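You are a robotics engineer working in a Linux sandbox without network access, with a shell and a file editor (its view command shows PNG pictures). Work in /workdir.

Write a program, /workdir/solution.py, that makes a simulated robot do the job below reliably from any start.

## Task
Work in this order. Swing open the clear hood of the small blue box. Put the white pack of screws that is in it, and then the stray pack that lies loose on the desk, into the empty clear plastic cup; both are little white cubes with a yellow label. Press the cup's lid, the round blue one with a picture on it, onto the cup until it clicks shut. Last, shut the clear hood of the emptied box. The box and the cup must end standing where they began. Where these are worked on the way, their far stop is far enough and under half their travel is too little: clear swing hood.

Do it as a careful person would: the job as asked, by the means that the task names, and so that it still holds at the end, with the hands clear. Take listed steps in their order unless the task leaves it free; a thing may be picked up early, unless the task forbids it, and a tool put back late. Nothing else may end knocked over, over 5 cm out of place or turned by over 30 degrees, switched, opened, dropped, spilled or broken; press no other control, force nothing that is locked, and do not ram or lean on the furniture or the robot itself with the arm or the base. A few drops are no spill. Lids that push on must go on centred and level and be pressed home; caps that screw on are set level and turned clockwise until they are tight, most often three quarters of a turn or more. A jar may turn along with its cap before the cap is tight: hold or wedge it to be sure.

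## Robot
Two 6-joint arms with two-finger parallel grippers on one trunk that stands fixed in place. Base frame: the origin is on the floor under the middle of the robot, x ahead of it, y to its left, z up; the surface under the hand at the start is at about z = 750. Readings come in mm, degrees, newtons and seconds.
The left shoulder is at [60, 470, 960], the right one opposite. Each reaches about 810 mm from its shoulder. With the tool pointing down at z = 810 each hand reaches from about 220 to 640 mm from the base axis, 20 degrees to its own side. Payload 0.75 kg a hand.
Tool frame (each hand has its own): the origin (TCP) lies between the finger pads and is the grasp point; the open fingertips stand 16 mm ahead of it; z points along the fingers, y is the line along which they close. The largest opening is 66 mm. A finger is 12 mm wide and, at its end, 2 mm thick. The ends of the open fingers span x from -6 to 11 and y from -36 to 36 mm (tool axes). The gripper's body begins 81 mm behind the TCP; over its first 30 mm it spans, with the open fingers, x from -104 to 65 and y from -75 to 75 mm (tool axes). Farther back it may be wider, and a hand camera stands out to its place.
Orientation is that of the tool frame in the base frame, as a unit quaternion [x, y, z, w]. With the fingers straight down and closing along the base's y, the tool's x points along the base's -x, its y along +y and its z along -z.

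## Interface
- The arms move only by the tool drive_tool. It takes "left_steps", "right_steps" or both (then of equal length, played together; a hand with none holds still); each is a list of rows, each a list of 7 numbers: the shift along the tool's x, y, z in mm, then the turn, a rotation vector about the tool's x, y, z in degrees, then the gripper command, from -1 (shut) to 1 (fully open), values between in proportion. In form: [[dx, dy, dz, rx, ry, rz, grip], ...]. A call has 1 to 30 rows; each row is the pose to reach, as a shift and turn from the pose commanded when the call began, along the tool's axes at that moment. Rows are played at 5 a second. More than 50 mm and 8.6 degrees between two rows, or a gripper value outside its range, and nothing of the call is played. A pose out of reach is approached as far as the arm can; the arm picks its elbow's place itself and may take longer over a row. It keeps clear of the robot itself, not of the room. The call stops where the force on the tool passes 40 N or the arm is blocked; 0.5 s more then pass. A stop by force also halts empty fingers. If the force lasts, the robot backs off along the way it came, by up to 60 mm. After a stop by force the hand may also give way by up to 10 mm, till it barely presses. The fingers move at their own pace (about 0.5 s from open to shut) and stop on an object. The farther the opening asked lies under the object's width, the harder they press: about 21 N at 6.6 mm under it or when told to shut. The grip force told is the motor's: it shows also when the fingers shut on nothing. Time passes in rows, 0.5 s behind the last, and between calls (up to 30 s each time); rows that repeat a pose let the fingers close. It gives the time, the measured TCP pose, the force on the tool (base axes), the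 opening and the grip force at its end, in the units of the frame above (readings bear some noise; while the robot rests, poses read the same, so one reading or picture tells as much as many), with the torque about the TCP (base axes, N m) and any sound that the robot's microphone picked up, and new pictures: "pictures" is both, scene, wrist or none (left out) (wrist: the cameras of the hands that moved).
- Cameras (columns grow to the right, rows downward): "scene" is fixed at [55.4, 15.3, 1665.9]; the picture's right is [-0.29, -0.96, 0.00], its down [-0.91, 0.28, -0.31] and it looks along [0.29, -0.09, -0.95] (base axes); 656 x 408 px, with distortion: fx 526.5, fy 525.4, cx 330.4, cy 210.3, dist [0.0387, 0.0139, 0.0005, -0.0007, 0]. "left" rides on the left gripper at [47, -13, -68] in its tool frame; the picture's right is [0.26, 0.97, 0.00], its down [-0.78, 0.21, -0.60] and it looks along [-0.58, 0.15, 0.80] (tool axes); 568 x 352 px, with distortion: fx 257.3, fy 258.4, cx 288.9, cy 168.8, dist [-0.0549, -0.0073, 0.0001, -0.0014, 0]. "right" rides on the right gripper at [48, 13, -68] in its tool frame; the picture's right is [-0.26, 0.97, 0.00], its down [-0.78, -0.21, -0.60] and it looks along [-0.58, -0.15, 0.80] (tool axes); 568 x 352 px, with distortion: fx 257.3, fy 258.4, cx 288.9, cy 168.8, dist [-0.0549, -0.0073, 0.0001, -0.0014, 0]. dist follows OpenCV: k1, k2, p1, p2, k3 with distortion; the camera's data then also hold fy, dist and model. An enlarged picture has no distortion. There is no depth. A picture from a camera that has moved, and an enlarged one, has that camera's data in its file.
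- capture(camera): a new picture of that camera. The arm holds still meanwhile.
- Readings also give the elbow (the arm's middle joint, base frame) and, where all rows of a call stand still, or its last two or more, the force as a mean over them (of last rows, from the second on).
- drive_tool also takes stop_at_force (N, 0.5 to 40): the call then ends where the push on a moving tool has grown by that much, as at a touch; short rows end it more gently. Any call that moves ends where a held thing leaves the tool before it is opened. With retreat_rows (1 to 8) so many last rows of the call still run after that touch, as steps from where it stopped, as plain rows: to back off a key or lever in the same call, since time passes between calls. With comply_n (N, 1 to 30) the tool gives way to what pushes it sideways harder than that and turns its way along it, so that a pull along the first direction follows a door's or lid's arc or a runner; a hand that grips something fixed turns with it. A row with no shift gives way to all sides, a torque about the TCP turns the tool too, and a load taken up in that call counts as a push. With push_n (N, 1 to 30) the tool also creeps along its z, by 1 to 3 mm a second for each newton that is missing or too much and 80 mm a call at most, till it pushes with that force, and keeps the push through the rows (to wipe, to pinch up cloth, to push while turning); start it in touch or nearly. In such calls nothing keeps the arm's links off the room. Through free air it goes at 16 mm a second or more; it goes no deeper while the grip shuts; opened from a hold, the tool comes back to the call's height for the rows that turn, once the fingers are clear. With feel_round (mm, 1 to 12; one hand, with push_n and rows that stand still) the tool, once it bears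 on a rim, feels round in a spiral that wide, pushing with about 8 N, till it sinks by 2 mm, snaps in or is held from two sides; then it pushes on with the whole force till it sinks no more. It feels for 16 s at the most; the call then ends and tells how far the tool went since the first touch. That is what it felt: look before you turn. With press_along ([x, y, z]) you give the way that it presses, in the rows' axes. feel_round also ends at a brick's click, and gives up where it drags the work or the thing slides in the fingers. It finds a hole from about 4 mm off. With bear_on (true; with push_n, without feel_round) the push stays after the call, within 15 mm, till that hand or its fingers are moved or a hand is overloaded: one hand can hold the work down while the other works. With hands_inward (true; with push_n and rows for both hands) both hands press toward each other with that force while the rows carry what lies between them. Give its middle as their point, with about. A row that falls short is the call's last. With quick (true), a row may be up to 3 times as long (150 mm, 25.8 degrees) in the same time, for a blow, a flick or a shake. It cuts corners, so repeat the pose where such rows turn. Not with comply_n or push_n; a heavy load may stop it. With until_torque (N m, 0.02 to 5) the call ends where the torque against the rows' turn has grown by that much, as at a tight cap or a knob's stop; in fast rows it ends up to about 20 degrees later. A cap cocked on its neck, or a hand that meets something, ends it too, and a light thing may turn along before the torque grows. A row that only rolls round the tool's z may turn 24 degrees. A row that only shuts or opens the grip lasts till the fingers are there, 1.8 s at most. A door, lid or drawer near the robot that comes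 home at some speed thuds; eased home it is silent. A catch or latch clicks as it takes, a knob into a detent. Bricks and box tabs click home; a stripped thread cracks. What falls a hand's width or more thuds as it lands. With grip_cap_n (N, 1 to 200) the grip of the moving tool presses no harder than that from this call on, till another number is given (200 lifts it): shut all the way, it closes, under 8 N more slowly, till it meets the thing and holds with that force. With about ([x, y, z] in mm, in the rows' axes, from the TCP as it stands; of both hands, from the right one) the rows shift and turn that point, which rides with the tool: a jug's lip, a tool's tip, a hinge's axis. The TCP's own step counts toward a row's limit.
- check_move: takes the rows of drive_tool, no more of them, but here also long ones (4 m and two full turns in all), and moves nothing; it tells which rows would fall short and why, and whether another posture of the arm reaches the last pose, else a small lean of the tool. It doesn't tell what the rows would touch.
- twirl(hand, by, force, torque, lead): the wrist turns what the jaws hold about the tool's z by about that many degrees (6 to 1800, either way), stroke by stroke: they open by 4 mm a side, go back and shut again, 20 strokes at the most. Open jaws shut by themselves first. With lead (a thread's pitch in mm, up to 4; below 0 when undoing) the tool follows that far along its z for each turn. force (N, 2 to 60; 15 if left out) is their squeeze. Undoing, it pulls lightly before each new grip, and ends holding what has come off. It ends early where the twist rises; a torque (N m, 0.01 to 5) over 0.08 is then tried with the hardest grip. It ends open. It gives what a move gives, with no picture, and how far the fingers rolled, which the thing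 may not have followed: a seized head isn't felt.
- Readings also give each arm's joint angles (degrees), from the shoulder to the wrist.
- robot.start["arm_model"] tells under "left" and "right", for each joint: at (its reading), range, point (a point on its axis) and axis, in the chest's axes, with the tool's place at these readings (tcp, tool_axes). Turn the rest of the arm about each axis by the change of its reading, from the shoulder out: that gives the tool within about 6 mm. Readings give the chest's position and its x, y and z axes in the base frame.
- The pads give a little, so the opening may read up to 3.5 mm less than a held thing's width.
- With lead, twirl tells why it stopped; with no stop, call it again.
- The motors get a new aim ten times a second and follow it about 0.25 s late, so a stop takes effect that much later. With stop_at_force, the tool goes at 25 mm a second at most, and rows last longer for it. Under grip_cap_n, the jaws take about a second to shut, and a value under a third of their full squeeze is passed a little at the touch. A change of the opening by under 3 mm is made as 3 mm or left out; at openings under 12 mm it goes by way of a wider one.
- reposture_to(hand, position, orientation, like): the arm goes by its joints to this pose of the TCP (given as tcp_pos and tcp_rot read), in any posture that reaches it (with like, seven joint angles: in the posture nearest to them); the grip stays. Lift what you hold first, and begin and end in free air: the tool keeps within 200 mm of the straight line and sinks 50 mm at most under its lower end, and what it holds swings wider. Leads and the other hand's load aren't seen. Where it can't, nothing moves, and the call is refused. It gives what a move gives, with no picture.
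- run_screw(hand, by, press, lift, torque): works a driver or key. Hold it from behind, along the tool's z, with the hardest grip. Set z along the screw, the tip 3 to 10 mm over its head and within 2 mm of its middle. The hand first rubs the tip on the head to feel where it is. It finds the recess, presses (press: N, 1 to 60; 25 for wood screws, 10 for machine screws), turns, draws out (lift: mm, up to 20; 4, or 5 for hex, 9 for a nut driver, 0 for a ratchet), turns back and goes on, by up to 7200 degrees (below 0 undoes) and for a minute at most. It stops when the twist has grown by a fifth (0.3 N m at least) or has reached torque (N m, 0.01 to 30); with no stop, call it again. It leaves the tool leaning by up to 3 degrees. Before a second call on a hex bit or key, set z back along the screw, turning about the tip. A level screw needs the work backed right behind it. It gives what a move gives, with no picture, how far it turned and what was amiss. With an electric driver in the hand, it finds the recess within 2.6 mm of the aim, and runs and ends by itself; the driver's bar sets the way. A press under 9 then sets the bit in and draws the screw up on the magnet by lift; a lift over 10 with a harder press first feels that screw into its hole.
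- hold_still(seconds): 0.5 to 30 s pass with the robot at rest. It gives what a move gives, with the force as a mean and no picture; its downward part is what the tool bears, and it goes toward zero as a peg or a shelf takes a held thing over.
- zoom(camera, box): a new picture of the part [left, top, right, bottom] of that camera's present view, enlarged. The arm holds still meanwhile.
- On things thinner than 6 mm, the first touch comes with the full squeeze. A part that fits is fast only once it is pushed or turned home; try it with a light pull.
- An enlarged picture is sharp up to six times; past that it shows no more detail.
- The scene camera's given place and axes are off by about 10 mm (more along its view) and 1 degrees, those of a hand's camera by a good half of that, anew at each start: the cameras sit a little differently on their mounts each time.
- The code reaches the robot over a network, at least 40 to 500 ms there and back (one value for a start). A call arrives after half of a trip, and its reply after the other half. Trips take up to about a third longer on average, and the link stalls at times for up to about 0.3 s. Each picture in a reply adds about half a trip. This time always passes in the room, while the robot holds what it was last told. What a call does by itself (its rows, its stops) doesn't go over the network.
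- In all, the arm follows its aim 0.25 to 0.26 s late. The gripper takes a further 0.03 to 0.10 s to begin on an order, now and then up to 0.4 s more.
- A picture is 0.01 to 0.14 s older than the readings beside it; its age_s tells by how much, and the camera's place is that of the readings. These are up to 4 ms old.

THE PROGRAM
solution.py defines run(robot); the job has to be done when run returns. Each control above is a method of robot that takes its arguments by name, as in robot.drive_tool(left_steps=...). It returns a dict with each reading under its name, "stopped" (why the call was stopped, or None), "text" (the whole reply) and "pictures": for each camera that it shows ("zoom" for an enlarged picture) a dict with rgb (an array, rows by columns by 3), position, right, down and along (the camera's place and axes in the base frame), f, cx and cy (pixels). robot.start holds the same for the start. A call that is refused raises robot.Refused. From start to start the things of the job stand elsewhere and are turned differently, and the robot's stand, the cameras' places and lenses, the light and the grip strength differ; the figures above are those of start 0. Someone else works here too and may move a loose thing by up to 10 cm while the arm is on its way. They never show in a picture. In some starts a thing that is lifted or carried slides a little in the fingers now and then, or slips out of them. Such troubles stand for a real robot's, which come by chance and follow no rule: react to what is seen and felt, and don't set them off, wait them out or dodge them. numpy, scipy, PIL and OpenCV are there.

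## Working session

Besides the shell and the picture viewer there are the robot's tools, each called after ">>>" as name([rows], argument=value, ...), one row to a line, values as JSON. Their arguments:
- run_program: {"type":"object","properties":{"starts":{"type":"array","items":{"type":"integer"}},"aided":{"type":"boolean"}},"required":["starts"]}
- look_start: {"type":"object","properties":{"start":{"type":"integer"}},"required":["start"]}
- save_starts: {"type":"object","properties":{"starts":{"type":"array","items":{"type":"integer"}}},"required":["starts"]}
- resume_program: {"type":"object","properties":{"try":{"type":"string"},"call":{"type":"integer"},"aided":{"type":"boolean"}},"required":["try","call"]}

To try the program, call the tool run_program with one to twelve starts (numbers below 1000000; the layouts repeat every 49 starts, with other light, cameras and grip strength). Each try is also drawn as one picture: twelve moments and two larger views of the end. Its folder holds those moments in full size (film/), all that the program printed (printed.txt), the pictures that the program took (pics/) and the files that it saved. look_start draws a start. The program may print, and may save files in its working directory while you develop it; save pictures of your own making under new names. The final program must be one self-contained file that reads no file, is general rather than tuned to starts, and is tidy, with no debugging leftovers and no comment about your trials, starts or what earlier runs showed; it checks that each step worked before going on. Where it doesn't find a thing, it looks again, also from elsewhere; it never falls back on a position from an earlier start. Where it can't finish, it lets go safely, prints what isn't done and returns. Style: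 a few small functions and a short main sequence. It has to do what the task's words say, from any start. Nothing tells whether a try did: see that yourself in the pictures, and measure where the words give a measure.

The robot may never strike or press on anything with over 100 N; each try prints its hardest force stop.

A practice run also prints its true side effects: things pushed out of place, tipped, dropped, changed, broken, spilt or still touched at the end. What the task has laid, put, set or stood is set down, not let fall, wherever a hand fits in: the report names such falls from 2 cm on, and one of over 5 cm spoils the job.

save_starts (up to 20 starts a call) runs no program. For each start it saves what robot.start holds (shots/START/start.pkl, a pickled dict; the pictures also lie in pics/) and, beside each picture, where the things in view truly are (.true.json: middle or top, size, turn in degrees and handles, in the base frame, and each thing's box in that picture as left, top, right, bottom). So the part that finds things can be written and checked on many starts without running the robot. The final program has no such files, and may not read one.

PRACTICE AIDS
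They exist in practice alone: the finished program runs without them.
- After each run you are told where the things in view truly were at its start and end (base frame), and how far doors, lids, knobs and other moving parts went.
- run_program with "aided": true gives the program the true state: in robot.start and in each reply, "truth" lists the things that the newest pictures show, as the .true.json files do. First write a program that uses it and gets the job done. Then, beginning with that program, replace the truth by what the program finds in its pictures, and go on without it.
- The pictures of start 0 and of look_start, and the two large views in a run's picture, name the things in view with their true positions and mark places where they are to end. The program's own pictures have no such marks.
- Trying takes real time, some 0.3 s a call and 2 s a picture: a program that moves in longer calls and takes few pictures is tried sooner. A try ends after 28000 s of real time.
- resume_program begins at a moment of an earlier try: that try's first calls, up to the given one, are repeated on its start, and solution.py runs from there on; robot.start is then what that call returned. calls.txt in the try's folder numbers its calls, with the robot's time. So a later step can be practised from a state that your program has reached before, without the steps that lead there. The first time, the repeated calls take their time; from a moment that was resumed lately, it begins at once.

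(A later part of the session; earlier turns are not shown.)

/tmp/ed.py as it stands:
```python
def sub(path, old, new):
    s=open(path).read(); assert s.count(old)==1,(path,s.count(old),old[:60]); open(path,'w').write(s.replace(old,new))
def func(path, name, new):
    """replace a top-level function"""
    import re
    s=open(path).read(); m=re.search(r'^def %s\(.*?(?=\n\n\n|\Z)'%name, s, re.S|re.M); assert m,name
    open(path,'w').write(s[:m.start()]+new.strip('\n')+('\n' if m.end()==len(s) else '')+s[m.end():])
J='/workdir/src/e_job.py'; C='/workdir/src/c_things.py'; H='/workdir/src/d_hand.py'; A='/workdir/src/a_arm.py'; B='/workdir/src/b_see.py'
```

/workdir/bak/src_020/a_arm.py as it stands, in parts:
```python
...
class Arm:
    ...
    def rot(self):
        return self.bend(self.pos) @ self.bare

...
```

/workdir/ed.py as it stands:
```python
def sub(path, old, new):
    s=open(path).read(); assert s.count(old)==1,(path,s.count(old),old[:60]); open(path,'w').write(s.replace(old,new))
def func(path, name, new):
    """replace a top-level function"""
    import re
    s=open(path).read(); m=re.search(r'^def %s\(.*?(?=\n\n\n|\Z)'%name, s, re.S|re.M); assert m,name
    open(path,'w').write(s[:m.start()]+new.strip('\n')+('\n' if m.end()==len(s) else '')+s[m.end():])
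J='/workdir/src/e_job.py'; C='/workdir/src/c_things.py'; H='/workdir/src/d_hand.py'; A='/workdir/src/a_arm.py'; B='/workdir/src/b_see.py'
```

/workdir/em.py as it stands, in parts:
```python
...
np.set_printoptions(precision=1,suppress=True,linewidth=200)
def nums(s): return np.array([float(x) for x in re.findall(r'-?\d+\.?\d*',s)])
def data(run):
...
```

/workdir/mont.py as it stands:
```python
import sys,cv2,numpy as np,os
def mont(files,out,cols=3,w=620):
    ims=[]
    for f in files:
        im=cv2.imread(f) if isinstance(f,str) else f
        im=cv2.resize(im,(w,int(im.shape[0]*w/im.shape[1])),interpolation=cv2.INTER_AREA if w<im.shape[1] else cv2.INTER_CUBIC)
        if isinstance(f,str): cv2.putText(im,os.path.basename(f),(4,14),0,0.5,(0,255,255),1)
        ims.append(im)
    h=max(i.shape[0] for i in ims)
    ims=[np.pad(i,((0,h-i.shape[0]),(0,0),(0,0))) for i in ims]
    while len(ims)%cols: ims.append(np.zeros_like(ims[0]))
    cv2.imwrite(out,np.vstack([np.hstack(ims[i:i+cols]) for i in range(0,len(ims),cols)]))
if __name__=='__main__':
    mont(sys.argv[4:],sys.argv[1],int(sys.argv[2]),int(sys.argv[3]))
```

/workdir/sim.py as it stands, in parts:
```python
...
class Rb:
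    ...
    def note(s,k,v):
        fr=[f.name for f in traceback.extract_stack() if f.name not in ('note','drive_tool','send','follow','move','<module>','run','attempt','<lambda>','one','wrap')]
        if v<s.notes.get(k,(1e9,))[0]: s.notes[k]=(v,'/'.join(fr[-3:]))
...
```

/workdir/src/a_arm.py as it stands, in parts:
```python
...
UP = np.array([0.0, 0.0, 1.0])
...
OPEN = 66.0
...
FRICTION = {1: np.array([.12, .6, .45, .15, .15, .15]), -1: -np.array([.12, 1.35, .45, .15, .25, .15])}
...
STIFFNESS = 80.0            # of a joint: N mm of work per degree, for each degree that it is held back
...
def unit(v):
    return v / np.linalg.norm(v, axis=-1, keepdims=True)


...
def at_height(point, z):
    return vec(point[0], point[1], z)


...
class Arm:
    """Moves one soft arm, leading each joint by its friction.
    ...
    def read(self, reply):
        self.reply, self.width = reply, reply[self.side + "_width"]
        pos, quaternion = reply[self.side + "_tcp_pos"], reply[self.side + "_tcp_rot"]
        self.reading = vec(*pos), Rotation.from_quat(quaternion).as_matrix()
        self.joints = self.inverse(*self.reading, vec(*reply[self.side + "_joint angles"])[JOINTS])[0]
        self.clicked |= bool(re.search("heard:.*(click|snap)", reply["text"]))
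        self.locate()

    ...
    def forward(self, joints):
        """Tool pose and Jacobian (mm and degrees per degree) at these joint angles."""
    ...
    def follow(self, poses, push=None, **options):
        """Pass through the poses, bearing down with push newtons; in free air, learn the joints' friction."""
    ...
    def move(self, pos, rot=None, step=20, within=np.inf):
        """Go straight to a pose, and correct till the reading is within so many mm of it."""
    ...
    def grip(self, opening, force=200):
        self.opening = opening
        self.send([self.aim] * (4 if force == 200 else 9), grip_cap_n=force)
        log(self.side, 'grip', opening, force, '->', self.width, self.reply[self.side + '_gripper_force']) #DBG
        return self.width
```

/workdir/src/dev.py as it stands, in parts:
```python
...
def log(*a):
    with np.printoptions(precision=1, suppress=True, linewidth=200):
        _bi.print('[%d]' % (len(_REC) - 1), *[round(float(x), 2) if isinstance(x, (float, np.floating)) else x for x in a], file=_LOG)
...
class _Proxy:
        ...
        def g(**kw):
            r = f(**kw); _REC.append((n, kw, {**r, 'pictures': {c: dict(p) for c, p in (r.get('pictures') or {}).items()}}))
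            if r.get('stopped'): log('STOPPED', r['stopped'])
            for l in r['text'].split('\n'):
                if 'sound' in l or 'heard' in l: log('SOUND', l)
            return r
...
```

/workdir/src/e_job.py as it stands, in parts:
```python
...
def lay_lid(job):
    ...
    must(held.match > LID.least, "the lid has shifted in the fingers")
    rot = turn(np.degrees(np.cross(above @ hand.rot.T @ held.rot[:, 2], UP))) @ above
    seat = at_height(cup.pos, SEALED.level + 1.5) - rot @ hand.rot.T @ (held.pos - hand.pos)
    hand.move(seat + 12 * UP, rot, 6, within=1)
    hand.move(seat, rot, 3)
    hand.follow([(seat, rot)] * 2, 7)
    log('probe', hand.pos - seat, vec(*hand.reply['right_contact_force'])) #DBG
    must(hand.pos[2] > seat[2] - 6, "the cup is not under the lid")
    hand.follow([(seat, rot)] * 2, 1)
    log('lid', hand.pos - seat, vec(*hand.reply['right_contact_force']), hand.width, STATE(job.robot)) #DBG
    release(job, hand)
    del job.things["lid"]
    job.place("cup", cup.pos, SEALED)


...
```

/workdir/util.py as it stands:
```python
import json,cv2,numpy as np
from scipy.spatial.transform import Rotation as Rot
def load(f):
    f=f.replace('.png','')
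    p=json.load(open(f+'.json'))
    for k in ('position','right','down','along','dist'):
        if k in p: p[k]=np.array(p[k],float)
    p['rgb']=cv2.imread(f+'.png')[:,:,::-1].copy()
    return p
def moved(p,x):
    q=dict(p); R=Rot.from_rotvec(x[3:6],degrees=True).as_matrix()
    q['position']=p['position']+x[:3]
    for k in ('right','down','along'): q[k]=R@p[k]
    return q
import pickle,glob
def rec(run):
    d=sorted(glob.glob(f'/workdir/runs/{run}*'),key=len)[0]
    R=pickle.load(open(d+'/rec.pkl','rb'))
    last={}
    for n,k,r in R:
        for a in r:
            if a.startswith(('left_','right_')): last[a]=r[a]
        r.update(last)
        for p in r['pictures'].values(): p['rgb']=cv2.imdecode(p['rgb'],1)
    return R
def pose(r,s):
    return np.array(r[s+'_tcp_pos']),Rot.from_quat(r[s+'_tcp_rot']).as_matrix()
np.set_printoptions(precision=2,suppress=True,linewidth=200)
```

View /workdir/v/a.png

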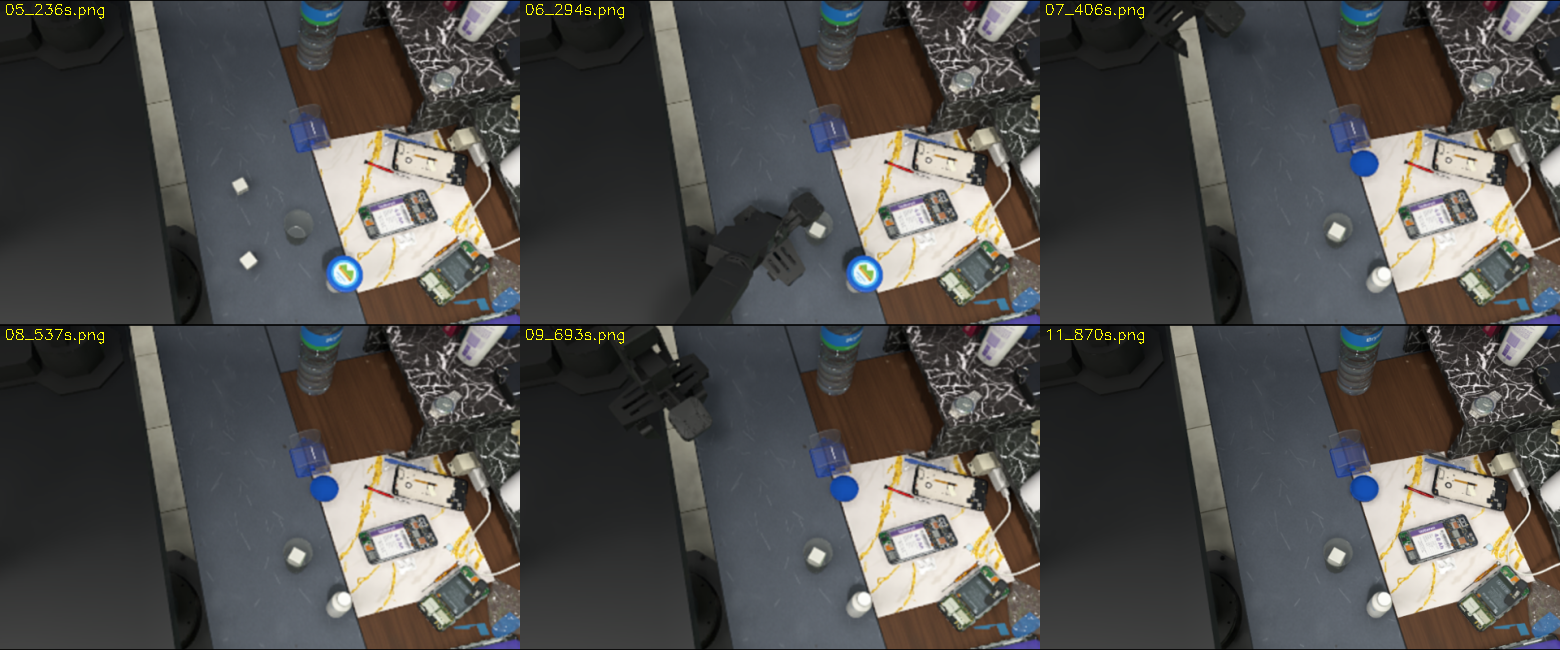

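```bash
cd /workdir && P=runs/046_start1086/pics; python mont.py v/a.png 3 500 $P/189_zoom.png $P/191_zoom.png $P/198_zoom.png $P/202_zoom.png $P/210_zoom.png $P/223_zoom.png; python - <<'E'
import json
for n in (189,191,196,198,202,210,223):
    j=json.load(open('/workdir/runs/046_start1086/pics/%d_zoom.json'%n)); print(n,j['position'],j['along'])
E
grep -n "" runs/046_start1086/calls.txt | sed -n 155,200p | cut -d: -f2 | tr '\n' ';' | sed 's/drive_tool/d/g'
```

```text
189 [373.7, -128.1, 999.9] [0.5225, 0.3348, -0.7841]
191 [388.4, -117.5, 944.1] [0.5252, 0.3324, -0.7834]
196 [409.2, -236.4, 1045.0] [0.5871, 0.1864, -0.7877]
198 [432.8, -215.5, 989.6] [0.5817, 0.1839, -0.7924]
202 [414.8, -224.8, 940.8] [0.5897, 0.1836, -0.7865]
210 [387.1, -115.3, 957.0] [0.5234, 0.3395, -0.7816]
223 [386.5, -115.1, 963.4] [0.5248, 0.3299, -0.7847]
155 319.8 s zoom;156 321.4 s d;157 321.6 s zoom;158 323.4 s d;159 323.6 s zoom;160 325.4 s d;161 327.7 s d;162 328.8 s d;163 328.9 s zoom;164 331.2 s d;165 331.4 s zoom;166 333.1 s d;167 334.8 s d;168 335.9 s d;169 336.1 s zoom;170 338.6 s d;171 341.5 s d;172 343.8 s d;173 345.1 s d;174 347.1 s d;175 348.6 s d;176 348.8 s zoom;177 350.8 s d;178 351.8 s d;179 352.9 s d;180 354.0 s d;181 355.8 s d;182 357.1 s d;183 358.4 s d;184 360.0 s d;185 362.4 s d;186 364.7 s d;187 365.8 s d;188 365.9 s zoom;189 369.1 s d;190 373.6 s d;191 378.3 s d;192 379.4 s d;193 379.5 s capture;194 379.8 s zoom;195 380.1 s zoom;196 380.3 s zoom;197 380.5 s zoom;198 380.8 s zoom;199 381.0 s zoom;200 381.3 s zoom;
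```

View /workdir/v/a.png

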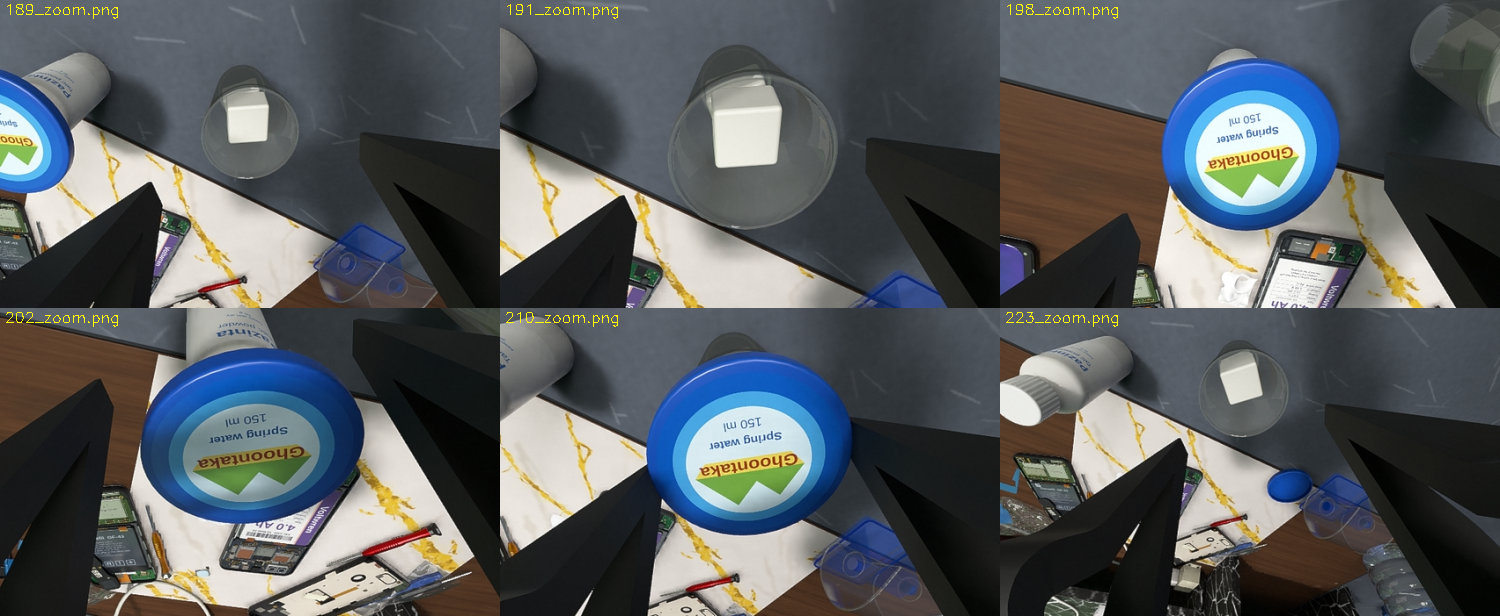

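```bash
cd /workdir && cat > solution.py <<'E'
import numpy as np
def show(r):
    print({k:r[k] for k in r if k.startswith('right_') and 'elbow' not in k and 'joint' not in k})
    for t in r.get('truth',[]):
        if t['name'] in ('blue cup lid','clear water cup'): print({k:v for k,v in t.items() if k not in('box','boxes')})
def run(robot):
    show(robot.start)
    show(robot.zoom(camera='right',box=[130,0,480,280]))
    robot.capture(camera='scene')
    robot.zoom(camera='scene',box=[330,240,430,330])
E
```

```text
(no output)
```

>>> resume_program(try="runs/046_start1086", call=183, aided=true)

```text
start 1086: the program ran to its end; ended at 359 s after 3 calls; force stops 0; side effects: water cup/cap is still touched; picture: runs/047_start1086/film.png
truly, at the start (base frame, mm): clear swing hood middle [518.0, 125.0, 803.0], turned to -0.0 degrees (shut 0.0, open 72.0); sealed pack of screws middle [517.0, 125.0, 765.0], turned -90.0 degrees; clear water cup middle [430.0, -89.0, 795.0], turned 37.0 degrees; sealed pack of screws middle [324.0, -119.0, 761.0], turned -154.0 degrees; blue cup lid middle [480.0, -200.0, 863.0], turned -90.0 degrees; blue swing-hood box middle [529.0, 125.0, 772.0], turned -90.0 degrees; large water bottle middle [588.0, 329.0, 907.0], turned -50.0 degrees; white talc bottle middle [480.0, -200.0, 803.0], turned -90.0 degrees; red precision screwdriver middle [659.0, 4.0, 754.0], turned -131.0 degrees
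truly, at the end (base frame, mm): clear swing hood middle [527.0, 125.0, 797.0], turned to 71.9 degrees (shut 0.0, open 72.0); sealed pack of screws middle [431.0, -88.0, 781.0], turned 139.0 degrees; clear water cup middle [430.0, -89.0, 795.0], turned 37.0 degrees; sealed pack of screws middle [431.0, -87.0, 803.0], turned -147.0 degrees; blue cup lid middle [428.0, -91.0, 842.0], turned -75.0 degrees; white talc bottle cap middle [480.0, -200.0, 855.0], turned -90.0 degrees; white talc bottle middle [480.0, -200.0, 803.0], turned -90.0 degrees; loudspeaker module middle [584.0, -118.0, 755.0], turned -87.0 degrees; white phone battery middle [633.0, -96.0, 755.0], turned -87.0 degrees; opened grey phone middle [647.0, -95.0, 753.0], turned -87.0 degrees; used tissue wad middle [646.0, -151.0, 753.0]; blue swing-hood box middle [520.0, 125.0, 772.0], turned -91.0 degrees; red precision screwdriver middle [659.0, 4.0, 754.0], turned -131.0 degrees; black main board middle [696.0, -92.0, 755.0], turned -87.0 degrees; green main board middle [666.0, -250.0, 755.0], turned 112.0 degrees; orange precision screwdriver middle [700.0, -190.0, 754.0], turned 108.0 degrees
truly, parts that move: clear swing hood turns from 0 (shut) to 72 (open) degrees: -0 at the start, -0 to 72 on the way, 71.9 at the end; watch bracelet end turns from 0 (shut) to 100 (open) degrees: -0 at the start, -0 to -0 on the way, -0 at the end
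{'right_tcp_pos': [430.4, -83.5, 855.6], 'right_tcp_rot': [-0.411, 0.911, -0.007, 0.012], 'right_contact_force': [0.0, 0.8, 6.5], 'right_moment': [0.31, -0.12, -0.04], 'right_width': 61.8, 'right_gripper_force': 15.7}
{'name': 'clear water cup', 'centre': [430.0, -89.0, 795.0], 'size': [55.0, 54.0, 90.0], 'yaw': 37.0, 'tilt': 1, 'foot_top_z': [749.0, 841.0]}
{'name': 'blue cup lid', 'centre': [428.0, -90.0, 842.0], 'size': [63.0, 62.0, 7.0], 'yaw': -75.0, 'tilt': 2, 'foot_top_z': [837.0, 847.0]}
{}
{'name': 'clear water cup', 'centre': [430.0, -89.0, 795.0], 'size': [55.0, 54.0, 90.0], 'yaw': 37.0, 'tilt': 1, 'foot_top_z': [749.0, 841.0]}
{'name': 'blue cup lid', 'centre': [428.0, -91.0, 842.0], 'size': [63.0, 62.0, 7.0], 'yaw': -75.0, 'tilt': 2, 'foot_top_z': [837.0, 847.0]}
```

>>> resume_program(try="runs/046_start1086", call=184, aided=true)

```text
start 1086: the program ran to its end; ended at 361 s after 3 calls; force stops 0; side effects: none; picture: runs/048_start1086/film.png
truly, at the start (base frame, mm): clear swing hood middle [518.0, 125.0, 803.0], turned to -0.0 degrees (shut 0.0, open 72.0); sealed pack of screws middle [517.0, 125.0, 765.0], turned -90.0 degrees; clear water cup middle [430.0, -89.0, 795.0], turned 37.0 degrees; sealed pack of screws middle [324.0, -119.0, 761.0], turned -154.0 degrees; blue cup lid middle [480.0, -200.0, 863.0], turned -90.0 degrees; blue swing-hood box middle [529.0, 125.0, 772.0], turned -90.0 degrees; large water bottle middle [588.0, 329.0, 907.0], turned -50.0 degrees; white talc bottle middle [480.0, -200.0, 803.0], turned -90.0 degrees; red precision screwdriver middle [659.0, 4.0, 754.0], turned -131.0 degrees
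truly, at the end (base frame, mm): clear swing hood middle [527.0, 125.0, 797.0], turned to 71.9 degrees (shut 0.0, open 72.0); sealed pack of screws middle [428.0, -94.0, 780.0], turned 141.0 degrees; clear water cup middle [427.0, -95.0, 795.0], turned 40.0 degrees; sealed pack of screws middle [426.0, -95.0, 803.0], turned -133.0 degrees; white talc bottle cap middle [480.0, -200.0, 855.0], turned -90.0 degrees; white talc bottle middle [480.0, -200.0, 803.0], turned -90.0 degrees; loudspeaker module middle [584.0, -118.0, 755.0], turned -87.0 degrees; blue cup lid middle [532.0, 51.0, 754.0], turned 8.0 degrees; white phone battery middle [633.0, -96.0, 755.0], turned -87.0 degrees; opened grey phone middle [647.0, -95.0, 753.0], turned -87.0 degrees; used tissue wad middle [646.0, -151.0, 753.0]; blue swing-hood box middle [520.0, 125.0, 772.0], turned -91.0 degrees; red precision screwdriver middle [659.0, 4.0, 754.0], turned -131.0 degrees; black main board middle [696.0, -92.0, 755.0], turned -87.0 degrees; green main board middle [666.0, -250.0, 755.0], turned 112.0 degrees; orange precision screwdriver middle [700.0, -190.0, 754.0], turned 108.0 degrees
truly, parts that move: clear swing hood turns from 0 (shut) to 72 (open) degrees: -0 at the start, -0 to 71.9 on the way, 71.9 at the end
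{'right_tcp_pos': [430.1, -84.5, 853.2], 'right_tcp_rot': [-0.412, 0.911, -0.008, 0.009], 'right_contact_force': [-4.4, -3.7, 1.9], 'right_mean force': [-1.56, -1.12, 3.55], 'right_moment': [0.26, -0.25, -0.03], 'right_width': 65.9, 'right_gripper_force': 0.1}
{'name': 'clear water cup', 'centre': [427.0, -95.0, 795.0], 'size': [55.0, 54.0, 90.0], 'yaw': 40.0, 'tilt': 0, 'foot_top_z': [750.0, 840.0]}
{'name': 'blue cup lid', 'centre': [532.0, 51.0, 754.0], 'size': [63.0, 62.0, 7.0], 'yaw': 8.0, 'tilt': 180, 'foot_top_z': [750.0, 757.0]}
{}
{'name': 'clear water cup', 'centre': [427.0, -95.0, 795.0], 'size': [55.0, 54.0, 90.0], 'yaw': 40.0, 'tilt': 0, 'foot_top_z': [750.0, 840.0]}
{'name': 'blue cup lid', 'centre': [532.0, 51.0, 754.0], 'size': [63.0, 62.0, 7.0], 'yaw': 8.0, 'tilt': 180, 'foot_top_z': [750.0, 757.0]}
```

>>> resume_program(try="runs/046_start1086", call=185, aided=true)

```text
start 1086: the program ran to its end; ended at 363 s after 3 calls; force stops 0; side effects: none; picture: runs/049_start1086/film.png
truly, at the start (base frame, mm): clear swing hood middle [518.0, 125.0, 803.0], turned to -0.0 degrees (shut 0.0, open 72.0); sealed pack of screws middle [517.0, 125.0, 765.0], turned -90.0 degrees; clear water cup middle [430.0, -89.0, 795.0], turned 37.0 degrees; sealed pack of screws middle [324.0, -119.0, 761.0], turned -154.0 degrees; blue cup lid middle [480.0, -200.0, 863.0], turned -90.0 degrees; blue swing-hood box middle [529.0, 125.0, 772.0], turned -90.0 degrees; large water bottle middle [588.0, 329.0, 907.0], turned -50.0 degrees; white talc bottle middle [480.0, -200.0, 803.0], turned -90.0 degrees; red precision screwdriver middle [659.0, 4.0, 754.0], turned -131.0 degrees
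truly, at the end (base frame, mm): clear swing hood middle [527.0, 125.0, 797.0], turned to 71.9 degrees (shut 0.0, open 72.0); sealed pack of screws middle [428.0, -94.0, 780.0], turned 141.0 degrees; clear water cup middle [427.0, -95.0, 795.0], turned 40.0 degrees; sealed pack of screws middle [426.0, -95.0, 803.0], turned -133.0 degrees; white talc bottle cap middle [480.0, -200.0, 855.0], turned -90.0 degrees; white talc bottle middle [480.0, -200.0, 803.0], turned -90.0 degrees; loudspeaker module middle [584.0, -118.0, 755.0], turned -87.0 degrees; blue cup lid middle [532.0, 51.0, 754.0], turned 8.0 degrees; white phone battery middle [633.0, -96.0, 755.0], turned -87.0 degrees; opened grey phone middle [647.0, -95.0, 753.0], turned -87.0 degrees; used tissue wad middle [646.0, -151.0, 753.0]; blue swing-hood box middle [520.0, 125.0, 772.0], turned -91.0 degrees; red precision screwdriver middle [659.0, 4.0, 754.0], turned -131.0 degrees; black main board middle [696.0, -92.0, 755.0], turned -87.0 degrees; green main board middle [666.0, -250.0, 755.0], turned 112.0 degrees; orange precision screwdriver middle [700.0, -190.0, 754.0], turned 108.0 degrees
truly, parts that move: clear swing hood turns from 0 (shut) to 72 (open) degrees: -0 at the start, -0 to 71.9 on the way, 71.9 at the end
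{'right_tcp_pos': [414.0, -101.0, 853.4], 'right_tcp_rot': [-0.412, 0.911, -0.008, 0.011], 'right_contact_force': [16.8, 16.9, -2.3], 'right_moment': [-0.31, 0.26, 0.03], 'right_width': 65.9, 'right_gripper_force': 0.1}
{'name': 'clear water cup', 'centre': [427.0, -95.0, 795.0], 'size': [55.0, 54.0, 90.0], 'yaw': 40.0, 'tilt': 0, 'foot_top_z': [750.0, 840.0]}
{'name': 'blue cup lid', 'centre': [532.0, 51.0, 754.0], 'size': [63.0, 62.0, 7.0], 'yaw': 8.0, 'tilt': 180, 'foot_top_z': [750.0, 757.0]}
{}
{'name': 'clear water cup', 'centre': [427.0, -95.0, 795.0], 'size': [55.0, 54.0, 90.0], 'yaw': 40.0, 'tilt': 0, 'foot_top_z': [750.0, 840.0]}
{'name': 'blue cup lid', 'centre': [532.0, 51.0, 754.0], 'size': [63.0, 62.0, 7.0], 'yaw': 8.0, 'tilt': 180, 'foot_top_z': [750.0, 757.0]}
```

```bash
cd /workdir; cat mkexp.sh build.sh src/x_util.py; cat g.sh; for d in runs/04[0-2]_* runs/03[6-9]_*; do grep -hE "^ *[0-9.]* *(probe|lid|press 4) " $d/printed.txt 2>/dev/null | cut -c1-200 | sed "s|^|${d#runs/} |"; done | head -12
```

```text
cat > /workdir/solution.py <<EOT
import numpy as np
from scipy.spatial.transform import Rotation
def run(robot):
    R = Rotation.from_quat(robot.start["left_tcp_rot"]).as_matrix()
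    def go(shift, grip, n):
        robot.drive_tool(left_steps=[[*(R.T @ shift * min(k, n) / n).tolist(), 0, 0, 0, grip] for k in range(1, n + 4)], grip_cap_n=8 if grip < 0 else 200)
    go(np.array([$1 - 396.0, $2 + 54.0, 4]), -1, 18)
    go(np.array([0, 0, -22.0]), -1, 6)
    go(np.zeros(3), 1, 3)
    go(R[:, 0] * [24, 24, 0], 1, 6)
    go(np.array([0, 0, 90.0]), 1, 10)
EOT
#!/bin/bash
cd /workdir; cat src/a_arm.py src/b_see.py src/c_things.py src/d_hand.py src/e_job.py $1 src/x_util.py src/dev.py > solution.py; python -m pyflakes solution.py 2>/dev/null; python -m py_compile solution.py


def _truth(robot):
    T = {}
    for n, k, r in _REC:
        for t in r.get('truth') or []:
            nm = t['name']
            T.setdefault(nm, {})
        for nm in {t['name'] for t in r.get('truth') or []}:
            T[nm] = [t for t in r['truth'] if t['name'] == nm]
    return T
def TRUTH(robot, s):
    nm = {'pack': 'sealed pack of screws', 'cup': 'clear water cup', 'lid': 'blue cup lid', 'shut cup': 'blue cup lid', 'box': 'clear swing hood'}[s.kind.name]
    L = _truth(robot).get(nm)
    if not L: return ''
    t = min(L, key=lambda t: apart(t.get('pivot', t['centre']), s.pos))
    return 'TRUE err %s %s' % (np.round((s.pos - t.get('pivot', t['centre']))[:2], 1), t.get('now', ''))
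def STATE(robot):
    if 'truth' not in robot.start: return ''
    r = _REC[-1][2]
    return [(t['name'].split()[-1], *((t['now'], t['pivot']) if 'now' in t else (t['centre'], t['tilt']))) for t in r.get('truth') or [] if any(w in t['name'] for w in ('hood', 'pack', 'cup')) and 'box' not in t['name']]
def LOOK(job, hand, p):
    hand.look(p, 60)
    log('LOOK', STATE(job.robot))
#!/bin/bash
# g.sh rundir regex from to width
grep -E "$2" /workdir/runs/$1/log.txt | awk -v a=${3:-0} -v b=${4:-9999} '{i=substr($1,2)+0; if(i>=a&&i<=b)print}' | sed 's/np.float64//g; s/\(\.[0-9][0-9]\)[0-9]*/\1/g; s/  */ /g; s/\[ /[/g; s/\.0\([],]\)/\1/g; s/TRUE err/e/' | cut -c1-${5:-130}
```

```bash
cd /workdir && cat src/dev.py; cat > t27.py <<'E'
import glob,sys,re
from util import *
for d in sorted(glob.glob('runs/0[34]*')):
    try: L=open(d+'/log.txt').read().split('\n')
    except Exception: continue
    ids=[int(re.match(r'\D*(\d+)',l)[1]) for l in L if re.match(r'\S+ +(\S+ +)?lid ',l)]
    if not ids: continue
    R=pickle.load(open(d+'/rec.pkl','rb'))
    def st(i):
        r=R[i][2]; T={t['name']:t for t in r.get('truth') or []}
        l,c=T.get('blue cup lid'),T.get('clear water cup')
        return '-' if not(l and c) else '%s z%d t%d'%((np.array(l['centre'])-c['centre'])[:2].astype(int),l['centre'][2],l['tilt'])
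    for i in ids:
        j=next((k for k in range(i+1,len(R)) if R[k][0]=='zoom'),i)
        r=R[i][2]; g=R[i+1][2]
        print(d[5:],i,'Fz %.0f'%r['right_contact_force'][2],'sink %.1f'%(r['right_tcp_pos'][2]-g['right_tcp_pos'][2]),'w',r['right_width'],st(i),'->',st(j))
E
python t27.py | tail -60
```

```text
# ---- practice wrapper
import pickle as _pickle, io as _io, traceback as _tb, builtins as _bi
_run = run
_REC = []
_LOG = _io.StringIO()
def log(*a):
    with np.printoptions(precision=1, suppress=True, linewidth=200):
        _bi.print('[%d]' % (len(_REC) - 1), *[round(float(x), 2) if isinstance(x, (float, np.floating)) else x for x in a], file=_LOG)
def _pack(r):
    r = dict(r)
    r['pictures'] = {c: {**p, 'rgb': cv2.imencode('.png', np.ascontiguousarray(p['rgb']), [cv2.IMWRITE_PNG_COMPRESSION, 1])[1]} for c, p in (r.get('pictures') or {}).items()}
    return r
class _Proxy:
    def __init__(s, robot):
        s._r = robot; s.start = robot.start; s.Refused = robot.Refused
        _REC.append(('start', {}, robot.start))
    def __getattr__(s, n):
        f = getattr(s._r, n)
        def g(**kw):
            r = f(**kw); _REC.append((n, kw, {**r, 'pictures': {c: dict(p) for c, p in (r.get('pictures') or {}).items()}}))
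            if r.get('stopped'): log('STOPPED', r['stopped'])
            for l in r['text'].split('\n'):
                if 'sound' in l or 'heard' in l: log('SOUND', l)
            return r
        return g
def run(robot):
    try:
        _run(_Proxy(robot))
    except Exception:
        print(_tb.format_exc()[-700:])
    finally:
        _pickle.dump([(n, k, _pack(r)) for n, k, r in _REC], open('rec.pkl', 'wb'))
        open('log.txt', 'w').write(_LOG.getvalue())Traceback (most recent call last):
  File "/workdir/t27.py", line 16, in <module>
    print(d[5:],i,'Fz %.0f'%r['right_contact_force'][2],'sink %.1f'%(r['right_tcp_pos'][2]-g['right_tcp_pos'][2]),'w',r['right_width'],st(i),'->',st(j))
                            ~^^^^^^^^^^^^^^^^^^^^^^^
KeyError: 'right_contact_force'
```

```bash
cd /workdir && sed -i "s/        r=R\[i\]\[2\]; g=R\[i+1\]\[2\]/        r=R[i][2]; g=R[i+1][2]\n        if 'right_contact_force' not in r or 'right_tcp_pos' not in g: continue/" t27.py && python t27.py | sed 's/_start/ /' | tail -56
```

```text
030 11 192 Fz 6 sink 1.2 w 61.8 [-1  0] z841 t0 -> [0 0] z841 t0
030 14 245 Fz 8 sink 0.9 w 61.4 [0 0] z841 t0 -> [0 0] z841 t0
030 46 216 Fz 5 sink 0.9 w 61.2 [0 0] z841 t1 -> [1 0] z841 t0
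031 1 202 Fz 6 sink 2.6 w 61.8 [ 0 -1] z841 t1 -> [0 0] z841 t0
031 14 173 Fz 5 sink 1.9 w 61.2 [1 0] z841 t0 -> [0 0] z841 t0
031 15 213 Fz 7 sink -0.4 w 61.8 [0 0] z841 t0 -> [0 1] z841 t0
031 22 218 Fz 1 sink 1.2 w 61.8 [0 0] z840 t0 -> [0 0] z840 t0
031 27 194 Fz 6 sink 1.2 w 61.8 [ 0 -1] z841 t0 -> [ 0 -1] z841 t0
032 3 167 Fz 8 sink 0.0 w 61.8 [0 1] z841 t0 -> [0 1] z841 t0
032 31 243 Fz 6 sink 3.8 w 61.8 [0 0] z841 t0 -> [0 0] z841 t0
032 33 186 Fz 13 sink -0.5 w 61.9 [0 0] z841 t1 -> [ 0 -1] z841 t0
032 36 276 Fz 4 sink 0.8 w 61.9 [-1  0] z840 t1 -> [0 0] z840 t0
032 6 196 Fz 8 sink 3.1 w 61.6 [1 0] z841 t1 -> [0 1] z841 t0
033 17 168 Fz 5 sink 1.5 w 61.7 [ 0 -1] z842 t1 -> [0 0] z841 t0
033 21 214 Fz 9 sink 2.3 w 61.0 [0 0] z841 t1 -> [-1  0] z841 t0
033 30 190 Fz 8 sink -0.2 w 61.3 [0 1] z841 t1 -> [0 0] z841 t0
033 32 218 Fz 2 sink 0.3 w 61.5 [0 0] z841 t0 -> [-1 -1] z841 t0
033 35 212 Fz 6 sink 1.1 w 61.7 [-1  0] z841 t0 -> [-1  0] z841 t0
033 41 199 Fz 8 sink 5.3 w 61.6 [0 0] z841 t0 -> [0 0] z841 t0
033 44 256 Fz 6 sink -0.2 w 61.8 [0 1] z841 t1 -> [0 0] z841 t0
033 48 204 Fz 2 sink -0.5 w 61.4 [ 0 -2] z841 t1 -> [0 0] z841 t0
035 39 358 Fz 7 sink 2.1 w 61.7 [ 0 -1] z841 t1 -> [0 0] z841 t0
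036 10 314 Fz 7 sink 0.4 w 61.5 [0 0] z841 t1 -> [0 0] z841 t0
038 11 365 Fz 7 sink 2.9 w 61.8 [0 0] z841 t1 -> [ 0 -1] z841 t0
038 13 261 Fz 7 sink -0.3 w 61.8 [0 0] z841 t0 -> [0 0] z841 t0
038 48 297 Fz 12 sink -0.5 w 61.4 [0 0] z841 t1 -> [ 0 -1] z841 t0
039 490 193 Fz 8 sink 4.4 w 61.7 [0 2] z843 t2 -> [-1  2] z841 t0
039 516 209 Fz 5 sink 1.5 w 61.9 [1 0] z840 t0 -> [0 0] z840 t0
039 519 256 Fz 2 sink 1.2 w 61.4 [ 0 -1] z841 t1 -> [0 0] z841 t0
039 527 193 Fz 2 sink 0.9 w 61.4 [0 0] z840 t0 -> [0 0] z840 t0
039 528 221 Fz 6 sink 0.4 w 61.8 [0 0] z840 t0 -> [0 0] z840 t0
039 530 207 Fz 2 sink -0.1 w 61.9 [ 0 -1] z841 t0 -> [-1 -1] z841 t0
040 498 184 Fz 2 sink 0.6 w 61.8 [0 0] z841 t0 -> [-1  0] z841 t0
040 506 186 Fz 8 sink -0.3 w 61.7 [ 0 -1] z841 t1 -> [0 0] z841 t0
041 494 182 Fz 3 sink 0.7 w 61.7 [ 0 -1] z841 t0 -> [0 0] z841 t0
041 497 199 Fz 8 sink -0.2 w 61.9 [1 1] z841 t0 -> [0 0] z841 t0
041 499 211 Fz 6 sink -0.4 w 61.7 [0 0] z841 t0 -> [0 0] z841 t0
041 502 217 Fz 7 sink 1.8 w 61.9 [ 0 -1] z841 t1 -> [0 0] z841 t0
041 514 257 Fz 5 sink 3.4 w 61.9 [ 0 -1] z842 t1 -> [0 0] z840 t0
042 492 221 Fz 9 sink 1.1 w 61.8 [-1 -1] z841 t0 -> [0 0] z841 t0
042 557 182 Fz 5 sink 1.7 w 61.7 [-1  0] z841 t0 -> [0 0] z841 t0
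042 558 187 Fz 3 sink 0.2 w 61.7 [-1 -1] z842 t1 -> [-1  0] z841 t0
042 559 198 Fz 2 sink 1.9 w 61.8 [0 0] z841 t1 -> [-1  0] z841 t0
042 562 184 Fz 8 sink -0.1 w 61.5 [0 0] z841 t0 -> [0 0] z841 t0
042 572 197 Fz 13 sink 0.9 w 61.8 [ 0 -2] z842 t3 -> [ 0 -5] z842 t6
042 572 285 Fz 3 sink 0.9 w 61.1 [0 0] z841 t0 -> [0 0] z841 t0
042 576 203 Fz 10 sink 2.0 w 61.7 [-1  1] z840 t1 -> [0 0] z840 t0
042 579 273 Fz 3 sink -0.1 w 61.3 [0 0] z841 t0 -> [0 0] z841 t0
042 580 273 Fz 8 sink 4.9 w 61.5 [0 0] z841 t0 -> [0 0] z841 t0
042 585 236 Fz 7 sink 1.1 w 61.4 [-1  0] z841 t1 -> [0 0] z841 t0
```

```bash
cd /workdir && cat > t28.py <<'E'
import glob,sys,re
from util import *
def num(s): return np.array(re.findall(r'-?\d+\.?\d*',s),float)
X=[]
for d in sorted(glob.glob('runs/0[34]*')):
    try: L=open(d+'/log.txt').read().split('\n')
    except Exception: continue
    ks=[k for k,l in enumerate(L) if re.match(r'\S+ probe ',l)]
    if not ks: continue
    R=pickle.load(open(d+'/rec.pkl','rb'))
    for k in ks:
        i=int(num(L[k])[0]); r=R[i][2]; T={t['name']:t for t in r.get('truth') or []}
        l,c=T.get('blue cup lid'),T.get('clear water cup')
        if not(l and c): continue
        h=max(j for j in range(k) if ' held ' in L[j])
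        mv=[num(x.split('err')[1])[:3] for x in L[h:k] if ' move ' in x]
        off=(np.array(l['centre'])-c['centre'])[:2]; pr=num(L[k])[1:4]
        X.append((d[5:].replace('_start',' '),len(mv)-1,mv[-2],mv[-1],pr,off,l['centre'][2],l['tilt']))
for x in X:
    if np.abs(x[5]).max()>=2 or np.hypot(*x[4][:2])>1.8 or x[6]>841: print(*x)
A=np.array([np.r_[x[2],x[3],x[4],x[5]] for x in X]); print(len(A),'mean',A.mean(0),'\nsd',A.std(0)); print('tries',np.bincount([x[1] for x in X]))
print('corr',[np.corrcoef(A[:,k+a],A[:,9+a])[0,1].round(2) for k in(0,3,6) for a in (0,1)])
E
python t28.py
```

```text
030 46 3 [0.3 0.8 0. ] [-0.5  0.1  0.4] [-0.6 -2.2 -2. ] [ 0. -1.] 841.0 1
031 15 4 [ 0.5 -0.2 -1. ] [-0.2 -0.   0.7] [-1.3 -1.8 -2.1] [-1. -1.] 841.0 0
033 21 4 [-0.1 -1.9 -2.8] [0.5 0.5 0.3] [-0.8 -0.4 -0.9] [-1. -1.] 842.0 3
035 39 1 [ 0.2  0.3 -0.6] [ 0.2  0.2 -0.1] [-1.  -2.5 -0.4] [-1. -1.] 841.0 1
036 10 3 [ 0.2  0.2 -0.9] [-0.3 -0.1 -0. ] [-1.1 -1.9 -1.6] [-1. -1.] 841.0 1
039 490 4 [ 0.3 -1.1 -1.4] [-0.3  1.2  3.1] [ 2.  -0.   1.9] [0. 2.] 843.0 1
041 494 3 [-0.5 -0.3  0.6] [-0.4 -0.5  0. ] [-2.2  0.5 -2.2] [-1.  0.] 841.0 0
042 492 4 [ 0.4 -1.1 -1.2] [-0.7  1.2  0.1] [-1.5  1.1 -2.5] [ 0. -1.] 841.0 1
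042 557 4 [-1.3  0.5 -0.5] [ 1.9 -1.  -0.1] [ 1.2 -1.4 -0.8] [-1.  0.] 841.0 0
042 558 4 [ 0.5 -1.1 -0.6] [ 0.8  0.5 -0.4] [-3.1 -0.2 -4.7] [-2. -1.] 842.0 1
042 572 4 [ 0.4 -2.4 -1.2] [1.2 0.3 2.7] [-1.1  1.3  0.9] [-1. -1.] 842.0 3
042 576 4 [0.5 0.7 0.7] [-1.1 -0.1 -1.6] [-1.7  0.6 -4.1] [0. 0.] 840.0 0
042 585 1 [ 0.6 -0.   0.3] [ 0.7 -0.5 -0.1] [ 0.3 -1.8 -1.6] [-1.  0.] 841.0 0
50 mean [-0.01 -0.09 -0.36  0.1   0.1   0.3  -0.46 -0.51 -1.61 -0.18 -0.22] 
sd [0.69 0.81 1.28 0.71 0.69 1.03 0.83 0.81 1.09 0.71 0.67]
tries [ 0  9  9  3 29]
corr [np.float64(-0.19), np.float64(-0.06), np.float64(-0.35), np.float64(-0.32), np.float64(0.28), np.float64(-0.1)]
```

```bash
cd /workdir && cat > mk11.py <<'E'
import pickle,sys
m=pickle.load(open('shots/8/start.pkl','rb'))['arm_model']
src=''.join(l for l in open('src/a_arm.py') if '#DBG' not in l)
open('solution.py','w').write(src+'''
def show(h,w):
    T={t['name']:t for t in h.robot.zoom(camera='right',box=[100,0,500,300])['truth']}
    print(w,h.pos.round(1),h.reply['right_contact_force'],h.width,[(T[n]['centre'],T[n]['tilt']) for n in('blue cup lid','clear water cup') if n in T])
def run(robot):
    robot.start['arm_model']=%r
    robot.start.setdefault('chest position',[0,0,960]); robot.start.setdefault('text','')
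    h=Arm(robot,'right'); h.opening=0
    s=-h.jacobian[2]/STIFFNESS
    h.aim=h.forward(h.joints+np.where(s>0.005,FRICTION[1],np.where(s<-0.005,FRICTION[-1],0))+s)[:2]
    show(h,'begin')
    %s
    show(h,'before')
    h.grip(OPEN)
    show(h,'open')
    back=unit(at_height(h.rot[:,0],0))
    h.move(h.pos+24*back,step=5); h.move(h.pos+40*UP,step=8)
    show(h,'away')
'''%(m,sys.argv[1]))
E
python mk11.py "h.move(h.pos+2*UP,step=2)"
```

```text
(no output)
```

>>> resume_program(try="runs/046_start1086", call=183, aided=true)

```text
start 1086: the program ran to its end; ended at 367 s after 8 calls; force stops 0; side effects: none; picture: runs/050_start1086/film.png
truly, at the start (base frame, mm): clear swing hood middle [518.0, 125.0, 803.0], turned to -0.0 degrees (shut 0.0, open 72.0); sealed pack of screws middle [517.0, 125.0, 765.0], turned -90.0 degrees; clear water cup middle [430.0, -89.0, 795.0], turned 37.0 degrees; sealed pack of screws middle [324.0, -119.0, 761.0], turned -154.0 degrees; blue cup lid middle [480.0, -200.0, 863.0], turned -90.0 degrees; blue swing-hood box middle [529.0, 125.0, 772.0], turned -90.0 degrees; large water bottle middle [588.0, 329.0, 907.0], turned -50.0 degrees; white talc bottle middle [480.0, -200.0, 803.0], turned -90.0 degrees; red precision screwdriver middle [659.0, 4.0, 754.0], turned -131.0 degrees
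truly, at the end (base frame, mm): clear swing hood middle [527.0, 125.0, 797.0], turned to 71.9 degrees (shut 0.0, open 72.0); clear water cup middle [430.0, -89.0, 795.0], turned 44.0 degrees; blue cup lid middle [430.0, -89.0, 841.0], turned -75.0 degrees; white talc bottle cap middle [480.0, -200.0, 855.0], turned -90.0 degrees; white talc bottle middle [480.0, -200.0, 803.0], turned -90.0 degrees; loudspeaker module middle [584.0, -118.0, 755.0], turned -87.0 degrees; white phone battery middle [633.0, -96.0, 755.0], turned -87.0 degrees; opened grey phone middle [647.0, -95.0, 753.0], turned -87.0 degrees; used tissue wad middle [646.0, -151.0, 753.0]; blue swing-hood box middle [520.0, 125.0, 772.0], turned -91.0 degrees; red precision screwdriver middle [659.0, 4.0, 754.0], turned -131.0 degrees; black main board middle [696.0, -92.0, 755.0], turned -87.0 degrees; green main board middle [666.0, -250.0, 755.0], turned 112.0 degrees; orange precision screwdriver middle [700.0, -190.0, 754.0], turned 108.0 degrees; opened black phone middle [709.0, -233.0, 753.0], turned 112.0 degrees; black phone battery middle [719.0, -229.0, 755.0], turned 112.0 degrees
truly, parts that move: clear swing hood turns from 0 (shut) to 72 (open) degrees: -0 at the start, -0 to 71.9 on the way, 71.9 at the end
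begin [430.4 -83.5 855.6] [0.0, 0.8, 6.5] 61.8 [([428.0, -91.0, 842.0], 2), ([430.0, -89.0, 795.0], 1)]
before [431.4 -83.4 858.3] [-3.3, -4.0, -6.3] 61.8 [([429.0, -90.0, 845.0], 3), ([429.0, -92.0, 795.0], 0)]
open [431.7 -83.  859.2] [2.2, 2.7, -4.6] 65.9 [([430.0, -89.0, 841.0], 0), ([430.0, -89.0, 795.0], 0)]
away [ 416.2 -102.   895. ] [-0.8, 0.2, -7.9] 65.9 [([430.0, -89.0, 841.0], 0), ([430.0, -89.0, 795.0], 0)]
```

```bash
cd /workdir && python mk11.py "pass"
```

```text
(no output)
```

>>> resume_program(try="runs/046_start1086", call=183, aided=true)

```text
start 1086: the program ran to its end; ended at 366 s after 7 calls; force stops 0; side effects: none; picture: runs/051_start1086/film.png
truly, at the start (base frame, mm): clear swing hood middle [518.0, 125.0, 803.0], turned to -0.0 degrees (shut 0.0, open 72.0); sealed pack of screws middle [517.0, 125.0, 765.0], turned -90.0 degrees; clear water cup middle [430.0, -89.0, 795.0], turned 37.0 degrees; sealed pack of screws middle [324.0, -119.0, 761.0], turned -154.0 degrees; blue cup lid middle [480.0, -200.0, 863.0], turned -90.0 degrees; blue swing-hood box middle [529.0, 125.0, 772.0], turned -90.0 degrees; large water bottle middle [588.0, 329.0, 907.0], turned -50.0 degrees; white talc bottle middle [480.0, -200.0, 803.0], turned -90.0 degrees; red precision screwdriver middle [659.0, 4.0, 754.0], turned -131.0 degrees
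truly, at the end (base frame, mm): clear swing hood middle [527.0, 125.0, 797.0], turned to 71.9 degrees (shut 0.0, open 72.0); clear water cup middle [430.0, -90.0, 795.0], turned 37.0 degrees; blue cup lid middle [429.0, -92.0, 842.0], turned -76.0 degrees; white talc bottle cap middle [480.0, -200.0, 855.0], turned -90.0 degrees; white talc bottle middle [480.0, -200.0, 803.0], turned -90.0 degrees; loudspeaker module middle [584.0, -118.0, 755.0], turned -87.0 degrees; white phone battery middle [633.0, -96.0, 755.0], turned -87.0 degrees; opened grey phone middle [647.0, -95.0, 753.0], turned -87.0 degrees; used tissue wad middle [646.0, -151.0, 753.0]; blue swing-hood box middle [520.0, 125.0, 772.0], turned -91.0 degrees; red precision screwdriver middle [659.0, 4.0, 754.0], turned -131.0 degrees; black main board middle [696.0, -92.0, 755.0], turned -87.0 degrees; green main board middle [666.0, -250.0, 755.0], turned 112.0 degrees; orange precision screwdriver middle [700.0, -190.0, 754.0], turned 108.0 degrees; opened black phone middle [709.0, -233.0, 753.0], turned 112.0 degrees; black phone battery middle [719.0, -229.0, 755.0], turned 112.0 degrees
truly, parts that move: clear swing hood turns from 0 (shut) to 72 (open) degrees: -0 at the start, -0 to 71.9 on the way, 71.9 at the end
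begin [430.4 -83.5 855.6] [0.0, 0.8, 6.5] 61.8 [([428.0, -91.0, 842.0], 2), ([430.0, -89.0, 795.0], 1)]
before [430.4 -83.5 855.6] [0.0, 0.8, 6.5] 61.8 [([428.0, -91.0, 842.0], 3), ([430.0, -89.0, 795.0], 1)]
open [430.1 -84.4 853. ] [-5.1, -5.6, 2.2] 65.9 [([429.0, -92.0, 842.0], 3), ([430.0, -90.0, 795.0], 0)]
away [ 414.9 -104.   888.6] [0.0, 0.1, -8.9] 65.9 [([429.0, -92.0, 842.0], 3), ([430.0, -90.0, 795.0], 0)]
```

```bash
cd /workdir && python - <<'E'
exec(open('/workdir/ed.py').read())
sub(J,'''    hand.follow([(seat, rot)] * 2, 1)
''','''    hand.move(hand.pos + 1.5 * UP)      # let go under load, the lid could spring off
''')
E
python - <<'E'
import glob,re,numpy as np
E=[]
for d in sorted(glob.glob('/workdir/runs/0[34]*')):
    try: L=open(d+'/log.txt').read().split('\n')
    except Exception: continue
    es=[]
    for k,l in enumerate(L[:-1]):
        if ' sight cup' in l and 'TRUE err' in L[k+1]: es.append((l.split()[1][0],np.array(re.findall(r'-?\d+\.?\d*',L[k+1].split('TRUE err')[1])[:2],float)))
    if len(es)>3: E.append([np.hypot(*e[1]) for e in es[:4]]+[np.hypot(*(es[0][1]-es[1][1]))]); 
    if len(es)>3 and E[-1][0]>17: print(d[-12:],es[:4])
E=np.array(E); print(len(E),np.percentile(E,[50,90,100],axis=0).round(0))
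E
P=runs/046_start1089/pics; python - <<'E'
import glob,json,os
P='/workdir/runs/046_start1089/pics'
print([(os.path.basename(z)[:3],[int(v) for v in json.load(open(z))['position']]) for z in sorted(glob.glob(P+'/*_zoom.json'))][8:18])
E
```

```text
/033_start32 [('r', array([  4.3, -17.1])), ('r', array([ 0.3, -8.1])), ('r', array([  6.3, -11.3])), ('r', array([  6.5, -11.9]))]
039_start492 [('l', array([12.4, 12.4])), ('l', array([12.9, 13. ])), ('l', array([13.5, 12.6])), ('l', array([13.6, 12.8]))]
039_start516 [('l', array([-12.7, -17.2])), ('l', array([-17. ,  -8.3])), ('l', array([-17.9,  -9.9])), ('l', array([-18.4, -10.3]))]
040_start492 [('l', array([12.3, 12.6])), ('r', array([ 1.5, -0.4])), ('r', array([3.1, 5. ])), ('r', array([1.7, 6.6]))]
041_start492 [('l', array([13.1, 14.5])), ('l', array([13.3, 13.2])), ('l', array([13.5, 13. ])), ('l', array([13.1, 13.4]))]
67 [[10.  8.  7.  7.  7.]
 [16. 15. 14. 13. 21.]
 [21. 32. 20. 27. 34.]]
[('023', [352, 224, 1008]), ('028', [380, 154, 942]), ('033', [195, 218, 1081]), ('043', [299, -46, 1017]), ('045', [287, -16, 963]), ('049', [300, -20, 919]), ('062', [317, -111, 964]), ('073', [348, 226, 1013]), ('076', [388, 145, 946]), ('096', [387, 146, 943])]
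```

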